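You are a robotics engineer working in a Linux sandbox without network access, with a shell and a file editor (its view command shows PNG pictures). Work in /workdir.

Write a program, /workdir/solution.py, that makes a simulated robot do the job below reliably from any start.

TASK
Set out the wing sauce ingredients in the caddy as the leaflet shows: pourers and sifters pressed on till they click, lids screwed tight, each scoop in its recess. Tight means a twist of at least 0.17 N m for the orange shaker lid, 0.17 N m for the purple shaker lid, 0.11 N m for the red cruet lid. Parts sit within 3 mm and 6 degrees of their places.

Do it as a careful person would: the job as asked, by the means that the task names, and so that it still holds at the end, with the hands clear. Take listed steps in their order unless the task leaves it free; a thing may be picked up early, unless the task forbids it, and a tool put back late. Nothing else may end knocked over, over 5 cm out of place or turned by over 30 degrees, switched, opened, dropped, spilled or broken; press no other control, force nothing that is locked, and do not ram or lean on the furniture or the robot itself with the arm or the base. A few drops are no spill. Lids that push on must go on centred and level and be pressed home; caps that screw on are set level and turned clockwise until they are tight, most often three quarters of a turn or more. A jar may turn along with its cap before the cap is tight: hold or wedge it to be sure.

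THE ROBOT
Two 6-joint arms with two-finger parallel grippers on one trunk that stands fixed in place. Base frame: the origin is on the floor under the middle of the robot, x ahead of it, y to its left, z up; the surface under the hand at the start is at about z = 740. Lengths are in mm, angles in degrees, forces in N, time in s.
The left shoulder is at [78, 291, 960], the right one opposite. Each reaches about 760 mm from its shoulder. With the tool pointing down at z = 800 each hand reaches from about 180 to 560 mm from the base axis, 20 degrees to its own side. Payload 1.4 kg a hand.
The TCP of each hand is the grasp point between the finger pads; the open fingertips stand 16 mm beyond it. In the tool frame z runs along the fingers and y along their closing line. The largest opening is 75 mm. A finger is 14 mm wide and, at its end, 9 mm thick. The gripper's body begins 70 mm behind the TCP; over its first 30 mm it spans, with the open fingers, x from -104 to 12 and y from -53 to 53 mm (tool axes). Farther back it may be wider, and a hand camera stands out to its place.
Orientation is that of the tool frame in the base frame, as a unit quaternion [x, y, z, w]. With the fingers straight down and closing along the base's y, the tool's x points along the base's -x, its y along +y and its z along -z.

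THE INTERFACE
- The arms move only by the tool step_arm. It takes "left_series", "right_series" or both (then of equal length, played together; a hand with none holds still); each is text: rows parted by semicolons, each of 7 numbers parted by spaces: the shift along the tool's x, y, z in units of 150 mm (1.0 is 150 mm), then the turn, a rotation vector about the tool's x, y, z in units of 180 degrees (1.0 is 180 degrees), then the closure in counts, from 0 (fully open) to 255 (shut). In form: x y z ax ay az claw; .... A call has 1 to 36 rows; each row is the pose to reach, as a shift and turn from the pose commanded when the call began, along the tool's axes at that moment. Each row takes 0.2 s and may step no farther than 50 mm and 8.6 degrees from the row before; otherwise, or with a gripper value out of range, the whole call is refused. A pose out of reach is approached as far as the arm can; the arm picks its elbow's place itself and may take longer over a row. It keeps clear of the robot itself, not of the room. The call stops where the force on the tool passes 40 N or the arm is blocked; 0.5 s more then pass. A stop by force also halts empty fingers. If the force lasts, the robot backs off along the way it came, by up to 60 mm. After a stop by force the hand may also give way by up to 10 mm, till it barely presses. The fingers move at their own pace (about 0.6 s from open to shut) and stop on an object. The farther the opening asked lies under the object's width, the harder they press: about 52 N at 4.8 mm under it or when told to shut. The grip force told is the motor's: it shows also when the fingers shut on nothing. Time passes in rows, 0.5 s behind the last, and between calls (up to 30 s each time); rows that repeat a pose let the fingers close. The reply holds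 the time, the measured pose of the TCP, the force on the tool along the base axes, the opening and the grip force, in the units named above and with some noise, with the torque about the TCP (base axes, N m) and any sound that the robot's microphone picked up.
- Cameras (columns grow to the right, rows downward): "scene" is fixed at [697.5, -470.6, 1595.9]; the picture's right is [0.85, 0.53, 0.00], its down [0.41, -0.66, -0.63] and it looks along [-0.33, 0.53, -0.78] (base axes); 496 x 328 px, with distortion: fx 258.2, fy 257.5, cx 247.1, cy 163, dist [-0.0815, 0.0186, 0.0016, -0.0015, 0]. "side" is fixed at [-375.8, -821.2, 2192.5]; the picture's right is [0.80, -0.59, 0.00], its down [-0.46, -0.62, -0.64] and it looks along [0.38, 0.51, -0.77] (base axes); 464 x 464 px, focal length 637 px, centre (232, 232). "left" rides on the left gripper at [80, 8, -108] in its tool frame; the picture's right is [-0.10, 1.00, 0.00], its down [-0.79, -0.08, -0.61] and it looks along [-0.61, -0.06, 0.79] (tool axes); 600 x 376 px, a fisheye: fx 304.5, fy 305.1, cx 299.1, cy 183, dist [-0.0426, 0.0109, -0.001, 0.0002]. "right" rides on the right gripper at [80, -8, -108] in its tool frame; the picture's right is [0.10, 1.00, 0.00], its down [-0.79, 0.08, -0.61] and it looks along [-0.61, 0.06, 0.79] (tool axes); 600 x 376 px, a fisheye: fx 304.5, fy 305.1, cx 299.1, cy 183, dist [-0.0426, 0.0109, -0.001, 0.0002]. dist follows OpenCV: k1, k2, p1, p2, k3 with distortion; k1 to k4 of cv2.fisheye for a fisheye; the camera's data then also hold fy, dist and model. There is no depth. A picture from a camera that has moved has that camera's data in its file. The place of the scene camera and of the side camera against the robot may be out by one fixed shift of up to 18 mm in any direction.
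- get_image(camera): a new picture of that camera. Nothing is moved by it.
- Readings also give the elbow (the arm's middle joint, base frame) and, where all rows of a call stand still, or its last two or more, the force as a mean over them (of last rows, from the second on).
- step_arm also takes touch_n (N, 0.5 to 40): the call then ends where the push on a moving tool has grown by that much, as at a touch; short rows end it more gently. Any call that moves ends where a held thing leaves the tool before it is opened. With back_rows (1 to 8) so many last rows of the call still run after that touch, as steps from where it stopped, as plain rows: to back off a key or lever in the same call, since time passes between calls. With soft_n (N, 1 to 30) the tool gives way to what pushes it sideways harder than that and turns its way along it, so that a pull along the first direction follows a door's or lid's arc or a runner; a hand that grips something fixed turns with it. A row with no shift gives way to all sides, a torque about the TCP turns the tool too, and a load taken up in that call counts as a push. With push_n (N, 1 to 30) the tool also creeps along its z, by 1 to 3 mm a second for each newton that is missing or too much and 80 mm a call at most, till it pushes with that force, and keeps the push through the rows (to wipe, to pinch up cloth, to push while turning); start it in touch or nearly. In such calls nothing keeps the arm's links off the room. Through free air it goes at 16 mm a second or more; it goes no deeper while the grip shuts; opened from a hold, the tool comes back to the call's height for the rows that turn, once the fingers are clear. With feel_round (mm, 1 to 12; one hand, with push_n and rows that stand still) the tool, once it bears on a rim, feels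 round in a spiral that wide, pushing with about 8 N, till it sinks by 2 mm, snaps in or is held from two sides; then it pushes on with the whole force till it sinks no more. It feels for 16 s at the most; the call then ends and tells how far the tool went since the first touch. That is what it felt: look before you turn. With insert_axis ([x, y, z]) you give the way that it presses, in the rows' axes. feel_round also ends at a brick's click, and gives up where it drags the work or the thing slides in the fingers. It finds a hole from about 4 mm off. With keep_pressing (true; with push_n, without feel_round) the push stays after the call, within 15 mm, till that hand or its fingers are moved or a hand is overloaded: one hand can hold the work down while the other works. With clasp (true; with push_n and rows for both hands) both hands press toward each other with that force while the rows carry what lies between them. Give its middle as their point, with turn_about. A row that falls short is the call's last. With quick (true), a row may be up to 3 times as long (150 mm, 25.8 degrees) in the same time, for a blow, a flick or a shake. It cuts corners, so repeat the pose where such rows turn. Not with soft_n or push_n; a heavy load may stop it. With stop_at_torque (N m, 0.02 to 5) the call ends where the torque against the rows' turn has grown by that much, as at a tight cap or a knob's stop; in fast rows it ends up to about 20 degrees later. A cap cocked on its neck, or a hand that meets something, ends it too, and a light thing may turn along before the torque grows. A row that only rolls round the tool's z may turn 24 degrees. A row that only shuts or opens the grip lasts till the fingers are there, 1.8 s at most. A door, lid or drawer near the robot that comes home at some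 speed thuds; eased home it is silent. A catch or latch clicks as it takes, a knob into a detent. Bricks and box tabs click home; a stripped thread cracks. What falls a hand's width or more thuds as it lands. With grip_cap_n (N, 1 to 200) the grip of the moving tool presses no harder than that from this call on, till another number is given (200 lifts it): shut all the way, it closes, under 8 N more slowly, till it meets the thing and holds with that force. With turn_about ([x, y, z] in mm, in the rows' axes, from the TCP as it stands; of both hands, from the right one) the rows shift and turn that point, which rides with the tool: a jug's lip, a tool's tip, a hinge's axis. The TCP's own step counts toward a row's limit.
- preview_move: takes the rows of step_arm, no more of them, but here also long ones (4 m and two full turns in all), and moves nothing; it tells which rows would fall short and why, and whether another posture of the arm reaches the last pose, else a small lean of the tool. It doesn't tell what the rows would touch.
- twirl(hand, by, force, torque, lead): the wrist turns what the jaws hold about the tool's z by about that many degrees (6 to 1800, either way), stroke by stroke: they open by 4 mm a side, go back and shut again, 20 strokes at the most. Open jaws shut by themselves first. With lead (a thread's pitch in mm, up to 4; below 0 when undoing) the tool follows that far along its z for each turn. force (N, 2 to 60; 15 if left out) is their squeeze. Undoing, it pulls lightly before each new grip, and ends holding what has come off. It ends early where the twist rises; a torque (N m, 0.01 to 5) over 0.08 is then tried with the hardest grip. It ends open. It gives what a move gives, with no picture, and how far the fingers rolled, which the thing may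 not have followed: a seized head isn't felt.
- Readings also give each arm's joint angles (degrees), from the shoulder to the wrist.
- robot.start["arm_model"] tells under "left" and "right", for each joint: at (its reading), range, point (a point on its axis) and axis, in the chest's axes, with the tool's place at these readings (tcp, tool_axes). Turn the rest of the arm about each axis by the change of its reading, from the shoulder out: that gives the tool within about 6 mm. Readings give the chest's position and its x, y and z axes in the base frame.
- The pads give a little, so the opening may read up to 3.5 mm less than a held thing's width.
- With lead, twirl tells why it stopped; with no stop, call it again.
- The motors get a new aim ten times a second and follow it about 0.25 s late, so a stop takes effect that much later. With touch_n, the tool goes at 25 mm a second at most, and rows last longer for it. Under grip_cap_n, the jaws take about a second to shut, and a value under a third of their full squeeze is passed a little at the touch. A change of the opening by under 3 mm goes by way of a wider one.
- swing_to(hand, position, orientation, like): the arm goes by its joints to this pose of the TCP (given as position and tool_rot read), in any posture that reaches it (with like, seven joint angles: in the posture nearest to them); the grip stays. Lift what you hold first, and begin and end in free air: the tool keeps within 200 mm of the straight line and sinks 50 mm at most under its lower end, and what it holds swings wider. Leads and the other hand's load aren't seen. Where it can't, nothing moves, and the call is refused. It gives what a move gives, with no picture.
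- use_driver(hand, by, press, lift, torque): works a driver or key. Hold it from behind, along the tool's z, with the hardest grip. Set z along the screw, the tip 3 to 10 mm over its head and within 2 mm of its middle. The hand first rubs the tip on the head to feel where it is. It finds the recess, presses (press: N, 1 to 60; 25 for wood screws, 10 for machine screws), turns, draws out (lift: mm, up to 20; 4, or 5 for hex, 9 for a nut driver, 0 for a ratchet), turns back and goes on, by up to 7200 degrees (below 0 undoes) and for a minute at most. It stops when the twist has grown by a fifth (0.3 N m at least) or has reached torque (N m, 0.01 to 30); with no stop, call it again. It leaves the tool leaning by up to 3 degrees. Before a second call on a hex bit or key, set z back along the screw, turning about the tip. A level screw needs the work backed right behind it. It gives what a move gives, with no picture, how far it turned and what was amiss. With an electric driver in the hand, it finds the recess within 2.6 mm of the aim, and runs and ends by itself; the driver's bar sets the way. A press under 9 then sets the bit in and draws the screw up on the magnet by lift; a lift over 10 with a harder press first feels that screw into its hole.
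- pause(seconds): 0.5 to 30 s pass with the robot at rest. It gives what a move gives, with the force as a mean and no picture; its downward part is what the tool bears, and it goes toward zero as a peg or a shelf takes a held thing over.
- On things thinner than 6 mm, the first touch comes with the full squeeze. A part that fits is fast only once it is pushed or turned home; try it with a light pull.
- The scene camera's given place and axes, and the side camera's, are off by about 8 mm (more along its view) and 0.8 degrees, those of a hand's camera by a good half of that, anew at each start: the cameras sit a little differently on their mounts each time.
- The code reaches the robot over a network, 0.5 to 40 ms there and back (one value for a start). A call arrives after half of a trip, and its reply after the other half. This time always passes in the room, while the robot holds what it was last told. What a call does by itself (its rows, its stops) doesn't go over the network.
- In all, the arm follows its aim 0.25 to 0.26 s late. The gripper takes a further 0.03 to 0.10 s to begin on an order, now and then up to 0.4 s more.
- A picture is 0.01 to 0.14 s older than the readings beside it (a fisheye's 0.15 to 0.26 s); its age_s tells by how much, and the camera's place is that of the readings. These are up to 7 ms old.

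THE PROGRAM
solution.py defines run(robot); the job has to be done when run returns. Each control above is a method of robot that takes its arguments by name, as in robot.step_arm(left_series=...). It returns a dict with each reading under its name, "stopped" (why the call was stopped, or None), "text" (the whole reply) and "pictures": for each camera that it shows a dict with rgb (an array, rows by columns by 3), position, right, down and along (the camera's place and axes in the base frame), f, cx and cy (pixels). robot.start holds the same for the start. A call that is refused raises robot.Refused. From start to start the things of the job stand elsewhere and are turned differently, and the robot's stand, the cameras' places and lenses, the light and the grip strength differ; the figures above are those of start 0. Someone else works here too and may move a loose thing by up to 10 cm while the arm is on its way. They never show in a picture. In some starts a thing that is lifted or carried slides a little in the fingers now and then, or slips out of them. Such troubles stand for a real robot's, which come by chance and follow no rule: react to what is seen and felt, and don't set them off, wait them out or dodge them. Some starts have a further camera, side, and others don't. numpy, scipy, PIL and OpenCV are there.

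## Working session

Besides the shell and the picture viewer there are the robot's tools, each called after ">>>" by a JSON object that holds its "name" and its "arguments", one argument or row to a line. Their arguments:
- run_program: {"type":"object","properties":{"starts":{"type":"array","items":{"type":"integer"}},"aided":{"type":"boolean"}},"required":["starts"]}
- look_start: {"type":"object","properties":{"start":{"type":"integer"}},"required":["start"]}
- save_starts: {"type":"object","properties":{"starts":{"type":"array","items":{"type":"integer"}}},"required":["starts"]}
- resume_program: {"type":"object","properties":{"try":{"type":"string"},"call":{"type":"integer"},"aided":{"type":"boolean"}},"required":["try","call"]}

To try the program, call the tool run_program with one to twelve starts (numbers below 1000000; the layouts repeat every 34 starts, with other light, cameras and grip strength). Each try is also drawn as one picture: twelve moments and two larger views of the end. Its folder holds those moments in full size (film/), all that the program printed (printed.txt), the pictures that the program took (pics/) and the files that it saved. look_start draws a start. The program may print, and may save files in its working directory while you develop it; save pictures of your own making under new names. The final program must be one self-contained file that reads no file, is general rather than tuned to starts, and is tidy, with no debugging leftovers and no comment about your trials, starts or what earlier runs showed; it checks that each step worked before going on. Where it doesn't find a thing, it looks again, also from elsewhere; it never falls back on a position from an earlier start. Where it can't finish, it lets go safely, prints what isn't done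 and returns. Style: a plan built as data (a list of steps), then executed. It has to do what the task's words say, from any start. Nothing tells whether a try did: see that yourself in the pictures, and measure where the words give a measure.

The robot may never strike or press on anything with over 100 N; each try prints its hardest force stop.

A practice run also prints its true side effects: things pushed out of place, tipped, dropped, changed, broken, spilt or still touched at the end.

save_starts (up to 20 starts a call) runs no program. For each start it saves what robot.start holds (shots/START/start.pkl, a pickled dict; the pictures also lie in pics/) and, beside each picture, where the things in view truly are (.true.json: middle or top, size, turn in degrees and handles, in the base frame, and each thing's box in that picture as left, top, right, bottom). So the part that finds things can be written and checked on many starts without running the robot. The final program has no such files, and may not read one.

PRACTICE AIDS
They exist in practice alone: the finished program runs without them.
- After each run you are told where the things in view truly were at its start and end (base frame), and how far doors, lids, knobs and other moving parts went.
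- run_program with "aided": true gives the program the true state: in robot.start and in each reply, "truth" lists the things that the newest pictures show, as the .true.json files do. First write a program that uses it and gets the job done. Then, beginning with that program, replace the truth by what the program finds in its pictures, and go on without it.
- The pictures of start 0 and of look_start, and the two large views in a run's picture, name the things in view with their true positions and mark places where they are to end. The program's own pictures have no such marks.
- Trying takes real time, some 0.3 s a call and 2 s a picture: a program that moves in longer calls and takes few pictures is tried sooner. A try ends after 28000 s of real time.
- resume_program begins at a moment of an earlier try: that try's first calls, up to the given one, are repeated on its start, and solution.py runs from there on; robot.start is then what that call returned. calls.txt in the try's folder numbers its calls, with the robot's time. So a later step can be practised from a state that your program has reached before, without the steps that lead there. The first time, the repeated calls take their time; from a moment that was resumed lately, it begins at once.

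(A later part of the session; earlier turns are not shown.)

```bash
cd /workdir; ls; ls runs | tail -12; wc -l src/*
```

```text
build.py
dev
kin.py
lib.py
mk.sh
pics
py
runs
shots
solution.py
src
start0
tools
view
029_start8
030_start0
031_start0
031_start1
032_start35
032_start36
032_start37
032_start41
032_start43
032_start45
032_start53
032_start60
   191 src/00_geometry.py
   257 src/01_vision.py
   141 src/02_shapes.py
   112 src/02t_things.py
   150 src/03_calibration.py
   186 src/04_arm.py
   124 src/05_planning.py
   249 src/06_room.py
   238 src/07_crew.py
   131 src/08_holds.py
   317 src/09_handling.py
   146 src/10_plan.py
  2242 total
```

```bash
cd /workdir; cat src/04_arm.py src/05_planning.py
```

```text
# ---------------------------------------------------------------------------- arms

CALL_ROWS = 36
STIFFNESS = np.radians([80.0, 80.0, 80.0, 10.0, 10.0, 10.0])
FRICTION = np.array([0.13, 0.28, 0.22, 0.16, 0.16, 0.16])
GRIP_POINT = np.array([0.0, 0.0, 9.0])


class Setback(Exception):
    """Something did not go as planned."""


class Arm:
    """Moves one arm. Poses are true ones: the calibration turns them into readings and back.

    The joints are soft springs, so the commands lead them by what friction, the load and any
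    wanted push ask for.
    """

    def __init__(self, robot, hand, calibration):
        self.robot, self.hand, self.calibration = robot, hand, calibration
        self.closure, self.weight, self.heard, self.stop = 0, 0.0, "", None
        self.play, self.joints = np.zeros(6), None
        self.read(robot.start)
        self.command = self.joints
        self.lens = Shot(robot.start["pictures"][hand], hand)
        cover_gripper(self.lens, nominal_mount(hand))

    def read(self, reply):
        hand = self.hand
        reading = pose(Rotation.from_quat(reply[hand + "_tool_rot"]).as_matrix(), reply[hand + "_position"])
        self.opening = reply[hand + "_width"]
        self.force = np.array(reply.get(hand + "_mean force", reply[hand + "_contact_force"]), float)
        self.moment = np.array(reply[hand + "_moment"], float)
        self.heard += str(reply.get("heard", ""))
        self.pass_through(joints_for(hand, reading))

    def pass_through(self, joints):
        """Keeps track of the side of its play on which each gear lies."""
        if self.joints is not None:
            self.play = np.clip(self.play + (joints - self.joints) / 0.25, -1, 1)
        self.joints = joints

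    @property
    def tool(self):
        return self.calibration.tool(self.hand, self.joints, self.play)

    @property
    def push(self):
        """How hard the tool, or what it holds, bears down."""
        return self.force[2] + self.weight

    def joints_at(self, tools):
        """What the motors read when the tool is truly at these poses."""
        wanted = joints = joints_for(self.hand, tools)
        for _ in range(4):
            play = np.clip(self.play + (joints - self.joints) / 0.25, -1, 1)
            found = joints_for(self.hand, self.calibration.tool(self.hand, joints, play))
            joints = joints + np.nan_to_num(wanted - found)
        if np.isnan(joints).any():
            raise Setback("a pose is out of reach")
        return joints

    def lead(self, joints, push=0.0):
        """The lead that carries the load and bears down by push."""
        tools = forward(self.hand, joints[..., None, :] + np.vstack([np.zeros(6), 1e-3 * np.eye(6)]))[0]
        heights = apply(tools, GRIP_POINT)[..., 2] / 1000
        return (heights[..., 1:] - heights[..., :1]) * (self.weight - push) / np.radians(1e-3) / STIFFNESS

    def send(self, rows):
        """Runs through rows of joint commands; tells whether all of them were run."""
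        rows = np.clip(rows, JOINT_LOW, JOINT_HIGH)
        for first in range(0, len(rows), CALL_ROWS):
            part = rows[first:first + CALL_ROWS]
            steps = twist(inverse(forward(self.hand, self.command)[0]) @ forward(self.hand, part)[0])
            series = "; ".join(" ".join(f"{v:.6f}" for v in step / np.repeat([150, 180], 3)) + f" {self.closure}"
                               for step in steps)
            try:
                reply = self.robot.step_arm(**{self.hand + "_series": series})
            except self.robot.Refused as refusal:
                raise Setback(str(refusal)) from refusal
            short = [key for key in reply if key.startswith(self.hand + " hand out")]
            self.stop = reply["stopped"] or (short[0] if short else None)
            self.read(reply)
            self.command = part[-1]
            if self.stop:
                self.command = self.joints + (0 if "measured" in self.stop else self.lead(self.joints))
                return False
        return True

    def pace(self, rows, speed, start):
        """Rows along a way through the joints: at most speed mm a second, eased at both ends."""
        rows = np.vstack([start, rows])
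        tools = forward(self.hand, rows)[0]
        steps = twist(inverse(tools[:-1]) @ tools[1:])
        turning = min(7.0, 1.5 + speed / 25)
        lengths = np.max([norm(steps[:, :3]) / (0.2 * speed), norm(steps[:, 3:]) / turning,
                          np.abs(np.diff(rows, axis=0)).max(1) / 10], 0)
        way = np.r_[0, np.cumsum(lengths + 1e-6)]
        count = int(np.ceil(way[-1] + min(2, way[-1])))
        shares = np.minimum(np.minimum(np.arange(1, count + 1), np.arange(count, 0, -1)), 3)
        marks = way[-1] * np.cumsum(shares) / shares.sum()
        return np.stack([np.interp(marks, way, column) for column in rows.T], -1)

    def drive(self, way, speed, push=0.0, rest=0):
        """Takes the joints along a way; push is reached during its first rows."""
        way = self.pace(way, speed, self.joints)
        rub, rubs = np.zeros(6), []
        for step in np.diff(np.vstack([self.joints, way]), axis=0):
            rub = np.clip(rub + step / 0.08, -1, 1)
            rubs.append(rub)
        leads, before = self.lead(way, push), self.command - self.joints
        blend = np.minimum(np.arange(1, len(way) + 1) / min(len(way), 3), 1)[:, None]
        rows = np.vstack([self.command, way + before + blend * (leads - before) + FRICTION * rubs])
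        tools = forward(self.hand, rows)[0]
        strides = twist(inverse(tools[:-1]) @ tools[1:])
        counts = np.ceil(np.maximum(norm(strides[:, :3]) / 46, norm(strides[:, 3:]) / 8) + 1e-9).astype(int)
        rows = np.vstack([np.linspace(a, b, n + 1)[1:] for a, b, n in zip(rows, rows[1:], counts)] + [rows[-1]] * rest)
        play = self.play
        whole = self.send(rows)
        if whole and len(way) > 8:
            for step in np.diff(way, axis=0):
                play = np.clip(play + step / 0.25, -1, 1)
            self.play = play
        return whole

    def move(self, tools, speed=200.0):
        """Through free air; learns from where the arm came to rest."""
        way = self.joints_at(tools)
        if not self.drive(way, speed, rest=2):
            raise Setback(self.stop)
        miss = self.joints - way[-1]
        off = forward(self.hand, self.joints)[0][:3, 3] - forward(self.hand, way[-1])[0][:3, 3]
        pressed = (self.force + self.weight * UP) @ unit(off)
        if abs(self.push) > 5 or (norm(off) > 6 and pressed > 4):
            raise Setback("the hand met something")
        self.command = self.command + np.clip(miss - 0.65 * np.clip(miss, -0.4, 0.4), -1.5, 1.5)

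    def slide(self, tool, speed=80.0):
        self.move(between(self.tool, tool, 8), speed)

    def bear(self, tool, push, speed=30.0):
        """Toward a pose at which the tool is to bear on something."""
        return self.drive(self.joints_at(between(self.tool, tool, 4)), speed, push, rest=3)

    def settle(self, tool, within=0.8, point=GRIP_POINT, tries=6):
        """Comes to a pose; what counts is how far a point of the tool's frame is off, sideways above all."""
        for _ in range(tries):
            if norm((apply(self.tool, point) - apply(tool, point)) * [1, 1, 0.6]) < within:
                break
            self.slide(tool, 50)

    def stir(self, tool, radius, push):
        """Rubs round a pose in a widening spiral, so that a part finds its hole."""
        count = np.arange(1, 33)
        circles = rotate(rz(45 * count), [radius, 0, 0]) * (0.25 + 0.75 * count[:, None] / 32)
        way = self.joints_at(pose(place=np.vstack([circles, np.zeros((4, 3))])) @ tool)
        self.send(way + self.lead(way, push))

    def strength(self):
        """The hardest push that the wrist can give here before the arm counts as blocked."""
        return 11.0 / np.abs(self.lead(self.joints, self.weight + 1.0)[3:5]).max()

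    def aim_fingers(self, width):
        """The fingers go to this opening with the next move."""
        self.closure = int(np.clip(round(255 * (1 - width / 75)), 0, 255))

    def grip(self, width):
        self.aim_fingers(width)
        self.send(np.tile(self.command, (4, 1)))

    def come_to_rest(self):
        for _ in range(4):
            before = self.tool
            self.read(self.robot.pause(seconds=0.5))
            if norm(twist(inverse(before) @ self.tool)) < 1.0:
                break

    def look(self):
        self.come_to_rest()
        shot = Shot(self.robot.get_image(camera=self.hand)["pictures"][self.hand], self.hand, self.opening)
        self.pass_through(shot.joints)
        shot.play = self.play
        shot.camera = self.calibration.camera(self.hand, shot.joints, shot.play)
        cover_gripper(shot, self.calibration.mount[self.hand])
        return shot
# ---------------------------------------------------------------------------- planning

# The hand as balls (x, y, z, radius) in the tool's frame; a finger's y counts from its pad.
FINGER_BALLS = np.array([[2.5, 4.5, 11.3, 4.5], [-2.5, 4.5, 11.3, 4.5], [2.5, 4.5, 3, 4.5], [-11, 4.5, 0, 4.5],
                         [2.5, 5, -7, 5], [-9, 5, -9, 5], [-20, 5, -11, 5], [0, 6, -20, 7], [-14, 6, -21, 7],
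                         [-28, 6, -23, 7], [-2, 8, -34, 9], [-20, 8, -35, 9], [-37, 8, -37, 9], [-4, 12, -53, 12],
                         [-26, 12, -53, 12], [-48, 12, -53, 12], [-66, 12, -60, 12]])
BODY_BALLS = np.array([[x, y, -79, 15] for x in (-2, -30, -60, -90) for y in (-40, -13, 13, 40)]
                      + [[-44, 0, z, 31] for z in (-115, -150, -180)] + [[x, 0, -122, 11] for x in (15, 35, 55)]
                      + [[87, 0, -118, 24]])
NO_LOAD = np.zeros((0, 4))
ROBOT_BLOCKS = (Block(400, 910, 0, 0, 865, x=-34), disc(90, 0, 1700), disc(134, 0, 1020, x=60, y=300),
                disc(134, 0, 1020, x=60, y=-300))
PLAN_LOW, PLAN_HIGH = JOINT_LOW + [8, 8, 26, 7, 10, 8], JOINT_HIGH - [8, 8, 17, 7, 10, 8]


def hand_balls(opening, more=NO_LOAD):
    finger = np.vstack([FINGER_BALLS, more]) + [0, opening / 2, 0, 0]
    return np.vstack([finger, finger * [1, -1, 1, 1], BODY_BALLS])


def block_balls(blocks, frame):
    """Balls that fill out a thing's blocks."""
    balls = []
    for block in blocks:
        radius = min(block.width, block.depth, block.high - block.low) / 2
        spans = (block.width, block.depth, block.high - block.low)
        ticks = [np.linspace(-1, 1, 1 + int(np.ceil((span - 2 * radius) / 16))) * (span / 2 - radius) for span in spans]
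        places = np.stack(np.meshgrid(*ticks), -1).reshape(-1, 3) + [block.x, block.y, (block.low + block.high) / 2]
        balls.append(np.c_[apply(frame, places), np.full(len(places), radius)])
    return np.vstack(balls)


def reach_margin(hand, tools):
    """Degrees between the joints and their limits; negative where a pose is out of reach."""
    q = joints_for(hand, tools)
    return np.nan_to_num(np.minimum(q - PLAN_LOW, PLAN_HIGH - q).min(-1), nan=-99.0)


def clearance(hand, tools, balls, obstacles, far=40.0):
    """For each pose, the least distance from the arm to the obstacles, (frame, block) each."""
    shape, tools = tools.shape[:-2], tools.reshape(-1, 4, 4)
    q = np.nan_to_num(joints_for(hand, tools))
    elbow, wrist, cuff = np.moveaxis(forward(hand, q)[1][:, 1:], 1, 0)
    motor = cuff + 62 * (rz(-SIDE[hand] * q[:, 0]) @ ry(q[:, 1:4].sum(1) - 180))[:, :, 0]
    limbs = np.stack([motor, wrist, 0.7 * wrist + 0.3 * elbow, 0.4 * wrist + 0.6 * elbow], 1)
    places = np.concatenate([apply(tools, balls[:, :3]), limbs], 1)
    radii, least = np.r_[balls[:, 3], 40, 40, 36, 36], np.full(len(tools), far)
    lowest = (places[..., 2] - radii).min(1)
    for frame, block in obstacles:
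        back = inverse(frame)
        near = block.distance(apply(back, tools[:, :3, 3])) < 330
        if frame[2, 2] > 0.99:
            near &= lowest < frame[2, 3] + block.high + far
        if near.any():
            least[near] = np.minimum(least[near], (block.distance(apply(back, places[near])) - radii).min(1))
    return least.reshape(shape)


def body_clearance(calibration, hand, tools, opening, load=NO_LOAD):
    """The arm's distance from the robot's body, reckoned as its guard does: by the readings, with plump fingers."""
    wanted = np.nan_to_num(joints_for(hand, tools))
    readings = np.nan_to_num(2 * wanted - joints_for(hand, calibration.tool(hand, wanted, 0)))
    balls = np.vstack([hand_balls(opening, [[-62, 11, -34, 18]]), load])
    return clearance(hand, forward(hand, readings)[0], balls, [(pose(), block) for block in ROBOT_BLOCKS])


def heading_of(tools):
    return np.degrees(np.arctan2(-tools[..., 0, 1], tools[..., 1, 1]))


def stance_of(hand, tools):
    """Tool poses as place, heading (from the arm's own bearing) and tilt."""
    heading, place = heading_of(tools), tools[..., :3, 3]
    tilt = np.degrees(np.arctan2((tools[..., :3, 2] * rz(heading)[..., 0]).sum(-1), -tools[..., 2, 2]))
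    return np.concatenate([place, np.stack([wrap(heading - bearing(hand, place)), tilt], -1)], -1)


def tools_of(hand, stances):
    return tool_pose(stances[..., :3], stances[..., 3] + bearing(hand, stances[..., :3]), stances[..., 4])


def route(hand, start, goal, gaps, keep_tilt, margin=15.0):
    """Tool poses on a free way between two poses, by a roadmap over the table; None without one.

    gaps gives two clearances for each of many poses: from the room and from the robot's body.
    """
    if reach_margin(hand, goal) < -8:
        return None
    ends, rng = np.array([stance_of(hand, start), stance_of(hand, goal)]), np.random.default_rng(0)
    lifted = [end + [0, 0, rise, 0, 0] for end in ends for rise in (25, 50, 85, 120, 160)]
    part = rng.uniform(0, 1, (260, 1))
    spread = np.array([90, 90, 60, 35, 0 if keep_tilt else 18]) * rng.uniform(0.2, 1.3, (260, 1))
    loose = ends[0] + part * (ends[1] - ends[0]) + [0, 0, 50, 0, 0] + spread * rng.standard_normal((260, 5))
    nodes = np.vstack([ends, lifted, loose])
    scale = np.array([1, 1, 0.6, 1.5, 2.0])
    at_ends = gaps(tools_of(hand, ends))[:, None]
    reach_at_ends = np.clip(reach_margin(hand, tools_of(hand, ends)).min() - 1, -20, 0)

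    def free(stances):
        from_ends = norm((stances[:, None] - ends) * [1, 1, 0.3, 1.5, 2.0])
        needed = np.minimum(margin, (at_ends - 1 + 0.2 * from_ends).min(-1))
        tools = tools_of(hand, stances)
        return (reach_margin(hand, tools) > reach_at_ends) & (gaps(tools) > needed).all(0)

    def leg(first, second):
        return np.linspace(nodes[first], nodes[second], 2 + int(norm((nodes[first] - nodes[second]) * scale) / 8))

    nodes = nodes[free(nodes) | (np.arange(len(nodes)) < 2)][:90]
    costs, checked = norm((nodes[:, None] - nodes) * scale) + 25, set()
    for _ in range(300):
        lengths, before = dijkstra(costs, indices=1, return_predecessors=True)
        if not np.isfinite(lengths[0]):
            break
        way = [0]
        while way[-1] != 1:
            way.append(before[way[-1]])
        legs = list(zip(way, way[1:]))
        blocked = next((pair for pair in legs if pair not in checked and not free(leg(*pair)).all()), None)
        if blocked is None:
            return tools_of(hand, np.vstack([leg(*pair)[1:] for pair in legs]))
        checked.update(legs[:legs.index(blocked)])
        costs[blocked] = costs[blocked[::-1]] = np.inf
    return None
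```

```bash
cd /workdir; cat src/06_room.py src/07_crew.py
```

```text
# ---------------------------------------------------------------------------- the room

TABLE_LOW, TABLE_HIGH = np.array([150.0, -540.0]), np.array([810.0, 780.0])
TALLEST = 135.0


def table_points(pitch):
    xs, ys = (np.arange(low, high, pitch) for low, high in zip(TABLE_LOW + pitch / 2, TABLE_HIGH))
    return np.stack(np.meshgrid(xs, ys, TABLE_Z), -1).reshape(-1, 3)


class Room:
    """Where things are. What stands in the caddy is kept in the caddy's frame and moves with it.

    barred lists the (hand, tool pose) pairs that have led to a setback in the step at hand.
    """

    def __init__(self, calibration):
        self.calibration = calibration
        self.loose, self.seated, self.missing = {}, {}, {}
        self.trays, self.leaflet, self.vacated, self.barred = [], None, [], []

    @property
    def caddy(self):
        return self.calibration.caddy

    def frames(self, skip=()):
        known = {**self.loose, **{name: self.caddy @ frame for name, frame in self.seated.items()}}
        return {name: frame for name, frame in known.items() if name not in skip}

    def forget(self, name):
        for known in (self.loose, self.seated, self.missing):
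            known.pop(name, None)

    def lose(self, name, place):
        self.forget(name)
        self.missing[name] = place

    def stack(self, frame):
        """The seated things on one upright with this frame."""
        return [name for name, seat in self.seated.items() if norm((self.caddy @ seat - frame)[:2, 3]) < 15]

    def imagine(self, seats):
        """The room as it will be with these things (name: frame in the caddy) seated too."""
        later = copy(self)
        later.loose = {name: frame for name, frame in self.loose.items() if name not in seats}
        later.seated = {**seats, **self.seated}
        return later

    def floors(self):
        return ([(pose(), Block(3000, 3000, 0, 0, TABLE_Z)), (self.caddy, CADDY_BLOCKS[0])]
                + [(tray, TRAY_FLOOR) for tray in self.trays])

    def level(self, places):
        """The height of the surface under each place."""
        under = np.concatenate([places[..., :2], np.full(places.shape[:-1] + (1,), TABLE_Z)], -1)
        return np.max([np.where(block.distance(apply(inverse(frame), under)) < 0.01, frame[2, 3] + block.high, 0)
                       for frame, block in self.floors()], 0)

    def stand(self, kind, frame):
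        """A measured pose, set on the surface under it. Only a scoop may lie aslant."""
        pitch = np.degrees(np.arcsin(frame[2, 1])) if kind.family == "scoop" else 0.0
        return pose(rz(yaw_of(frame)) @ rx(pitch), [*frame[:2, 3], self.level(frame[:3, 3])])

    def put(self, name, frame):
        self.forget(name)
        self.loose[name] = self.stand(KINDS[name], frame)

    def card(self):
        """The leaflet; while it is not found, all the room that it may take."""
        foot, width = (shift(560, 0, TABLE_Z), 3000) if self.leaflet is None else (self.leaflet, CARD_WIDTH + 8)
        return foot @ pose(ry(CARD_LEAN)), Block(200, width, 0, -100, CARD_HEIGHT + 5, x=98)

    def things(self, skip=()):
        return [(frame, block) for name, frame in self.frames(skip).items() for block in KINDS[name].solids]

    def rims(self):
        return [(tray, TRAY_RIM) for tray in self.trays]

    def walls(self, skip=()):
        """All that stands up from the floors."""
        return self.rims() + [self.card(), (self.caddy, CADDY_BLOCKS[1])] + self.things(skip)

    def obstacles(self, skip=()):
        return self.floors() + self.walls(skip)

    def overhead(self):
        """Obstacles for an arm that can't be sure where things stand."""
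        return self.walls() + [(pose(), Block(3000, 3000, 0, 0, TABLE_Z + TALLEST))]

    def cover(self, shot, skip=(), more=()):
        """Tells which points (camera's frame) lie behind something."""
        blocks = self.things(skip) + list(more) + [(pose(), ROBOT_BLOCKS[0])]

        def hidden(points):
            points, covered = apply(shot.camera, points), np.zeros(len(points), bool)
            for frame, block in blocks:
                back = inverse(frame)
                covered |= block.crosses(apply(back, shot.camera[:3, 3]), apply(back, points), 1.0)
            return covered
        return hidden


# ---------------------------------------------------------------------------- finding things

FOUND, SURE = 0.42, 0.64


def bamboo_colour(shots, caddy):
    """The deck's colour in one camera's pictures, where it has no glare."""
    deck = apply(caddy, [[x, y, DECK_Z] for x in range(-70, 150, 15) for y in (-70, -55, -40)])
    colours = np.vstack([sample(shot.rgb, shot.pixels(deck))[shot.quality(deck) > 0] for shot in shots])
    order = np.argsort(colours[:, 2] / colours[:, 0])
    return colours[order[len(order) // 10:len(order) // 2]].mean(0)


def likeness(kind, colours, bamboo):
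    """How like the thing's colour these are, from 0 to 1; glare may pale it."""
    best = 0
    for glare in (0.0, 0.15, 0.4):
        miss = np.log(np.maximum((colours + 8) / (bamboo + 8), 0.01) / (np.exp(kind.colour) + glare * np.array([1, 1.3, 2])))
        light = miss.mean(-1, keepdims=True)
        best = np.maximum(best, (1 - 0.6 * glare) / (1 + ((miss - light) ** 2).sum(-1) / 0.12 + light[..., 0] ** 2 / 0.7))
    return best


def window(shot, pitch, least):
    """A raster over the part of the table that a picture shows well."""
    points = table_points(30)
    shown = points[shot.quality(points) > least, :2]
    return Grid(shown.min(0) - 30, shown.max(0) + 30, pitch) if len(shown) else None


def distinct(hints, apart, count):
    """The best supported places among (score, frame) hints from several pictures."""
    chosen, places = [], np.array([frame[:2, 3] for _, frame in hints]).reshape(-1, 2)
    scores = np.array([score for score, _ in hints])
    backing = [score + 0.3 * np.sort(scores[norm(places - place) < apart])[-4:].sum() for score, place in zip(scores, places)]
    for index in np.argsort(backing)[::-1]:
        if all(norm(places[index] - frame[:2, 3]) > apart for frame in chosen) and len(chosen) < count:
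            chosen.append(hints[index][1])
    return chosen


def examine(model, points, frame, sigma, shots, judge=lambda shot, frame: 1.0):
    """How well the pictures that show a place best bear out a model there, and the pose they give it."""
    views = sorted(((shot.quality(apply(frame, points)).mean(), k) for k, shot in enumerate(shots)), reverse=True)
    results = []
    for quality, index in views[:4]:
        shot = shots[index]
        if len(results) == 2 and max(results[0][0], results[1][0]) < 0.3:
            break
        if quality > max(0.15, 0.4 * views[0][0]):
            fit = locate(shot, model, inverse(shot.camera) @ frame, sigma)
            found = shot.camera @ fit.frame
            results.append((fit.support * min(1, 2 * fit.seen) * judge(shot, found), quality, found))
    if not results:
        return 0.0, frame
    merits, qualities, frames = (np.array(column) for column in zip(*results))
    weights = qualities * (merits + 0.01) ** 3
    return (0.6 * merits.max() + 0.4 * merits @ qualities / (qualities.sum() + 0.1),
            frame @ from_twist(weights @ twist(inverse(frame) @ frames) / weights.sum()))


def find_furniture(room, shots):
    """Finds the two trays and the leaflet."""
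    for model, height, yaws, count in ((tray_edges, 12, np.arange(0, 180, 4), 2), (leaflet_edges, 0, np.arange(-20, 21, 2), 1)):
        edges, grid = model(None), Grid(TABLE_LOW - 60, TABLE_HIGH + 60, 4.0)
        off_caddy = CADDY_BLOCKS[0].distance(apply(inverse(room.caddy), np.dstack([grid.xy, np.full(grid.shape, TABLE_Z)]))) > 20
        off_caddy &= (count == 2) | (grid.xy[..., 0] > room.caddy[0, 3] + 100)
        hints = [hint for shot in shots
                 for hint in sweep(shot, edges[edges.places[:, 2] == height], grid, TABLE_Z, yaws, 1.2, 3, off_caddy)]
        sigma = np.array([7, 7 if count == 2 else 25, 3, 0.4, 0.4, 2])
        results = [examine(model, edges.places[edges.places[:, 2] < 100], frame, sigma, shots)
                   for frame in distinct(hints, 30, 8)]
        found = []
        for merit, frame in sorted(results, key=lambda result: -result[0]):
            if merit > 0.55 and len(found) < count and all(norm(frame[:2, 3] - other[:2, 3]) > 200 for other in found):
                found.append(pose(rz(yaw_of(frame)), [*frame[:2, 3], TABLE_Z]))
        if count == 2:
            room.trays = found
        elif found:
            room.leaflet = found[0]


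def hints_of(kind, shot, room, allowed):
    """Places in one picture with the thing's colour and its rims."""
    grid, body = window(shot, 1.6, 0.3), kind.drawn[0][0]
    if grid is None:
        return []
    colours = cv2.GaussianBlur(grid.view(shot, TABLE_Z + 3 + body.high)[0], (0, 0), body.width / 14)[::2, ::2]
    cells = np.dstack([grid.xy[::2, ::2], np.full(colours.shape[:2], TABLE_Z)])
    quality = shot.quality(cells.reshape(-1, 3) + [0, 0, kind.top / 2]).reshape(cells.shape[:2])
    favour = cv2.resize(likeness(kind, colours, shot.bamboo) * allowed(cells) * np.minimum(quality / 0.4, 1), grid.shape[::-1])
    yaws = np.arange(0, 90, 15) if kind.period == 90 else [0]
    return sweep(shot, kind.rims(len(yaws) == 1), grid, TABLE_Z + 3, yaws, 0.6, 3, favour)


def weigh_up(kind, frame, shots, room):
    """The merit of a hint, and the pose that the pictures give the thing there."""
    frame = pose(frame[:3, :3], [*frame[:2, 3], room.level(frame[:3, 3])])
    body = kind.drawn[0][0]
    points = np.vstack([block.outline(6)[0] for block, _, _, _ in kind.drawn])
    frames = [frame]
    if kind.period:
        grid = Grid(frame[:2, 3] - 110 * kind.period / 360 - 20, frame[:2, 3] + 110 * kind.period / 360 + 20, 1.6)
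        near = np.exp(-norm(grid.xy - frame[:2, 3]) ** 2 / 200)
        best = sorted(shots, key=lambda shot: -shot.quality(apply(frame, points[:6])).mean())[:3]
        turns = [hint for shot in best
                 for hint in sweep(shot, kind.rims(False), grid, frame[2, 3], np.arange(0, kind.period, 5), 1.0, 1, near)]
        frames = [frame] if kind.period == 90 or not turns else []
        for _, turned in sorted(turns, key=lambda hint: -hint[0]):
            if len(frames) < 2 and all(abs(wrap(yaw_of(turned) - yaw_of(other), kind.period)) > 10 for other in frames):
                frames.append(turned)

    def judge(shot, found):
        patch = apply(found, disc(0.65 * body.width, 0, body.high).outline(16)[0])
        return np.sqrt(likeness(kind, np.median(sample(shot.rgb, shot.pixels(patch)), 0), shot.bamboo))
    lean = 3.0 if kind.family == "scoop" else 0.4
    sigma = np.array([5, 5, 3, lean, 0.4, 4 if kind.period else 0.01])
    return max((examine(kind.edges, points, frame, sigma, shots, judge) for frame in frames), key=lambda found: found[0])


def find_things(room, names, shots, in_caddy=False):
    """Enters those of these things into the room that the pictures show."""
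    card, block = room.card()

    def allowed(places):
        off_caddy = CADDY_BLOCKS[0].distance(apply(inverse(room.caddy), places)) > 4
        return (off_caddy | in_caddy) & ((block.distance(apply(inverse(card), places)) > 4) | (room.leaflet is None))

    leads, places = [], []
    for row, name in enumerate(names):
        kind = KINDS[name]
        for hint in distinct([hint for shot in shots for hint in hints_of(kind, shot, room, allowed)], 14, 6):
            merit, frame = weigh_up(kind, hint, shots, room)
            heart = room.stand(kind, frame)[:3, 3] + 5 * UP
            if merit > FOUND and all(block.distance(apply(inverse(at), heart)) > 4 for at, block in room.things(names)):
                column = next((k for k, place in enumerate(places) if norm(place - heart) < 22), len(places))
                places[column:column + 1] = [heart]
                leads.append((merit, row, column, frame))
                if merit > SURE - 0.08 * (kind.family == "bottle") and kind.family != "scoop":
                    break
    merits, frames = np.zeros((len(names), len(places))), {}
    for merit, row, column, frame in sorted(leads, key=lambda lead: lead[0]):
        merits[row, column], frames[row, column] = merit - FOUND / 2, frame
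    for row, column in zip(*linear_sum_assignment(merits, maximize=True)):
        if (row, column) in frames:
            room.put(names[row], frames[row, column])
# ---------------------------------------------------------------------------- moving and looking

CADDY_CORNERS = np.array([[x, y, DECK_Z] for x in (-150, 0, 150) for y in (-100, 100)], float)
VIEW_NOISE = np.diag(np.square([0.5, 0.5, 0.5, 0.1, 0.1, 0.1]))


class Crew:
    """The two arms, of which one works while the other waits aside, and what they know of the room."""

    def __init__(self, robot):
        self.calibration = Calibration()
        self.room = Room(self.calibration)
        self.arms = {hand: Arm(robot, hand, self.calibration) for hand in SIDE}
        self.rng = np.random.default_rng(0)
        self.parked, self.surveyed, self.bamboo = set(), False, {}
        self.arm, self.held, self.goal, self.caddy_lost = self.arms["right"], None, None, False

    def go(self, arm, tool, obstacles=None):
        """Takes a hand, with what it carries, to a pose by a free way."""
        obstacles = obstacles or (self.room.obstacles() if self.surveyed else self.room.overhead())
        opening = max(arm.opening, 75 * (1 - arm.closure / 255))
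        load = block_balls(self.held.kind.solids, self.held.frame) if self.held and arm is self.arm else NO_LOAD

        def gaps(tools):
            return np.array([clearance(arm.hand, tools, np.vstack([hand_balls(opening), load]), obstacles),
                             body_clearance(self.calibration, arm.hand, tools, opening, load)])
        self.goal = arm.hand, tool
        way = route(arm.hand, arm.tool, tool, gaps, len(load) > 0)
        if way is None:
            raise Setback("there is no free way")
        self.parked.discard(arm.hand)
        arm.move(way)

    def park(self, hand):
        if hand not in self.parked:
            heading = 63 * SIDE[hand]
            self.go(self.arms[hand], tool_pose(shoulder(hand) + rz(heading) @ [250, 0, 40], heading, 0))
            self.parked.add(hand)

    def use(self, hand):
        for other in SIDE:
            if other != hand:
                self.park(other)
        self.arm = self.arms[hand]
        return self.arm

    def viewpoints(self, arm):
        """Poses high over the table, drawn by chance, and where each puts the camera."""
        stances = self.rng.uniform([170, -130, 890, -85, -25], [620, 680, 1120, 85, 45], (2500, 5))
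        tools = tools_of(arm.hand, stances * [1, SIDE[arm.hand], 1, 1, 1])
        tools = tools[reach_margin(arm.hand, tools) > 0]
        tools = tools[clearance(arm.hand, tools, hand_balls(75), self.room.overhead()) > 30]
        tools = tools[body_clearance(self.calibration, arm.hand, tools, 75) > 25]
        return tools, tools @ self.calibration.mount[arm.hand]

    def look_from(self, arm, tool):
        arm.closure = 0
        self.go(arm, tool, self.room.overhead() if arm.tool[2, 3] > TABLE_Z + TALLEST + 30 else None)
        return arm.look()

    def see_caddy(self, shot, hidden=None):
        """Corrects the calibration by the caddy in a picture; gives the fit if it shows."""
        view, covariance = self.calibration.expect(shot)
        fit = locate(shot, caddy_edges, view, covariance + VIEW_NOISE, hidden)
        shot.caddy_shown = fit.seen
        if fit.support < 0.56 or fit.seen < 0.08 or fit.surprise > 5:
            return None
        self.calibration.update(shot, fit)
        shot.camera = self.calibration.camera(shot.hand, shot.joints, shot.play)
        return fit

    def calibrate(self, arm, sightings):
        """Looks at the caddy from postures that differ widely, and adds what it sees to the sightings."""
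        tools, cameras = self.viewpoints(arm)
        joints, shots, count = joints_for(arm.hand, tools), [], 0
        middle = table_points(60)[norm(table_points(60)[:, :2] - [420, 110]) < 260]
        while count < 6:
            if len(shots) == 14:
                raise Setback("the caddy is not in sight")
            shown = arm.lens.quality(apply(self.room.caddy, CADDY_CORNERS) if sightings else middle, cameras)
            shown = np.minimum(shown, 0.7).mean(1)
            novelty = np.min([norm((joints - shot.joints) * [2, 1, 1, 1, 1, 0.7]) for shot in shots] or [shown], 0)
            shot = self.look_from(arm, tools[np.argmax(novelty * (shown > 0.85 * shown.max()))])
            shots.append(shot)
            fit = (count >= 2 and self.see_caddy(shot)) or find_caddy(shot)
            if fit is not None:
                count += 1
                sightings.append((shot, fit))
                self.calibration.start_over(sightings)
        self.calibration.mount[arm.hand] = find_mount(shots)
        cover_gripper(arm.lens, self.calibration.mount[arm.hand])
        self.bring_up_to_date(shots)
        self.bamboo[arm.hand] = bamboo_colour(shots, self.room.caddy)
        return shots

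    def bring_up_to_date(self, shots):
        for shot in shots:
            shot.camera = self.calibration.camera(shot.hand, shot.joints, shot.play)
            shot.bamboo = self.bamboo.get(shot.hand)
            cover_gripper(shot, self.calibration.mount[shot.hand])

    def scan(self, arm, points, shots, most):
        """Takes more pictures, till each of the points shows well in two."""
        tools, cameras = self.viewpoints(arm)
        shown, chosen = np.minimum(arm.lens.quality(points, cameras), 0.7), []
        best = np.sort([np.zeros(len(points))] * 2 + [np.minimum(shot.quality(points), 0.7) for shot in shots], 0)[-2:]
        for _ in range(most):
            gains = (np.maximum(np.sqrt(shown) - np.sqrt(best[1]), 0) + 0.4 * np.maximum(shown - best[0], 0)).mean(1)
            if chosen and gains.max() < 0.015:
                break
            chosen.append(gains.argmax())
            best = np.sort(np.vstack([best, shown[chosen[-1]]]), 0)[-2:]
        return [self.look_from(arm, tools[k]) for k in sorted(chosen, key=lambda k: SIDE[arm.hand] * tools[k, 1, 3])]

    def open_table(self, hand, beyond=0):
        """Points on a hand's half of the table round the caddy, but not on it."""
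        points = table_points(30)
        ahead, aside = (points - self.room.caddy[:3, 3])[:, :2].T * [[1], [SIDE[hand]]]
        off_caddy = CADDY_BLOCKS[0].distance(apply(inverse(self.room.caddy), points)) > 0
        return points[off_caddy & (np.abs(ahead - 45) < 265 + beyond) & (aside > -30) & (aside < 530 + beyond)]

    def survey(self):
        """Calibrates both arms and finds all that stands on the table."""
        sightings, shots = [], []
        for hand in ("right", "left"):
            arm = self.use(hand)
            shots += self.calibrate(arm, sightings)
            self.bring_up_to_date(shots)
            shots += self.scan(arm, self.open_table(hand), shots, 6)
        self.bring_up_to_date(shots)
        find_furniture(self.room, shots)
        find_things(self.room, list(KINDS), shots)
        for hand in ("left", "right") * 2:
            missing = [name for name in KINDS if name not in self.room.loose]
            if missing or len(self.room.trays) < 2 or self.room.leaflet is None:
                more = self.scan(self.use(hand), self.open_table(hand, 100), [], 5)
                shots = shots[-20:] + more
                self.bring_up_to_date(shots)
                if len(self.room.trays) < 2 or self.room.leaflet is None:
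                    find_furniture(self.room, shots)
                find_things(self.room, missing, more)
        self.surveyed = True

    def search(self, name):
        """Looks for a thing anew: round where it was last seen, then all over the table."""
        last, points = self.room.missing.get(name), table_points(25)
        hands = sorted(SIDE, key=lambda hand: 0 if last is None else norm(shoulder(hand) - last))
        tours = [] if last is None else [(hands[0], points[norm((points - last)[:, :2]) < far], 3) for far in (130, 250)]
        for hand, area, most in tours + [(hand, self.open_table(hand, 100), 6) for hand in hands]:
            shots = self.scan(self.use(hand), area, [], most)
            self.bring_up_to_date(shots)
            find_things(self.room, [name], shots, in_caddy=True)
            if name in self.room.loose:
                return
        raise Setback("it is nowhere in sight")

    def cover(self, shot, name=""):
        """What hides the thing of this name in a picture; without a name, what hides the caddy."""
        more = [(raised(self.room.caddy, -1.5), block) for block in CADDY_BLOCKS] + self.room.rims() if name else []
        if self.held is not None and self.held.kind.name != name:
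            more += [(self.arm.tool @ self.held.frame, block) for block in self.held.kind.solids]
        return self.room.cover(shot, [name], more)

    def look(self):
        """A picture by the hand at work, with the calibration corrected by the caddy in it."""
        shot = self.arm.look()
        hidden = self.cover(shot)
        if self.see_caddy(shot, hidden) is None and shot.caddy_shown > 0.3:
            before = self.calibration.covariance
            self.calibration.loosen(6, 2)
            if self.see_caddy(shot, hidden) is None:
                self.calibration.covariance, self.caddy_lost = before, True
                raise Setback("the caddy does not show where it should be")
        return shot

    def refind_caddy(self):
        """Looks at the caddy from above, wherever it has gone."""
        tools, cameras = self.viewpoints(self.arm)
        shown = np.minimum(self.arm.lens.quality(apply(self.room.caddy, 1.4 * CADDY_CORNERS), cameras), 0.7).mean(1)
        for tool in tools[np.argsort(-shown)[:20:5]]:
            shot = self.look_from(self.arm, tool)
            fit = self.see_caddy(shot, self.cover(shot))
            if fit is None and (fit := find_caddy(shot)) is not None:
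                found = shot.camera @ fit.frame
                self.calibration.state[-3:] = *found[:2, 3], yaw_of(found)
                self.calibration.loosen(20, 5)
                fit = self.see_caddy(shot, self.cover(shot))
            if fit is not None:
                self.caddy_lost = False
                return
        raise Setback("the caddy is not in sight")

    def see(self, shot, track, base, doubt=None):
        return track.see(shot, base, self.cover(shot, track.kind.name), doubt)


class Track:
    """A thing's pose in some frame of reference, refined picture by picture.

    A doubt holds four deviations: sideways, upward, in lean and in yaw.
    """

    def __init__(self, name, frame, doubt):
        self.kind, self.frame = KINDS[name], frame
        self.covariance = self.spread(doubt)

    def spread(self, doubt):
        sideways, upward, lean, yaw = doubt
        return np.diag(np.square([sideways, sideways, upward, lean, lean, yaw if self.kind.period else 0.01]))

    def sliding(self):
        """How a thing that is kept in the tool's frame may slide between the pads, as a covariance."""
        tool = inverse(self.frame)
        (x, y, z), pivot = tool[:3, :3].T, apply(tool, GRIP_POINT)
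        ways = np.array([np.r_[5 * x, 0, 0, 0], np.r_[5 * z, 0, 0, 0], np.r_[np.radians(5) * np.cross(pivot, y), 5 * y]])
        return ways.T @ ways

    def see(self, shot, base, hidden, doubt=None):
        """Tells whether the picture shows the thing. With a doubt or a covariance, it may have moved by that much."""
        view = inverse(shot.camera) @ base @ self.frame
        prior, slack = self.covariance + self.spread((0.3, 0.3, 0.1, 0.2)), self.spread((0.6, 0.6, 0.1, 0.5))
        fit = locate(shot, self.kind.edges, view, prior + slack, hidden)
        if doubt is not None:
            wide = doubt if np.ndim(doubt) == 2 else self.spread(doubt)
            other = locate(shot, self.kind.edges, view, prior + wide, hidden)
            other = locate(shot, self.kind.edges, other.frame, 0.1 * wide + slack, hidden)
            if other.support > fit.support + 0.08:
                fit, prior = other, prior + wide
        self.shown, self.support = fit.seen, fit.support
        if fit.support < 0.48 or fit.seen < 0.2:
            return False
        ray = np.r_[inverse(fit.frame)[:3, 3], 0, 0, 0]
        noise = np.linalg.inv(fit.information / 2 + np.eye(6) / 400) + 0.008 ** 2 * np.outer(ray, ray)
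        gain = prior @ np.linalg.inv(prior + noise)
        self.frame = self.frame @ from_twist(gain @ twist(inverse(view) @ fit.frame))
        self.covariance = prior - gain @ prior
        self.covariance = (self.covariance + self.covariance.T) / 2
        return True
```

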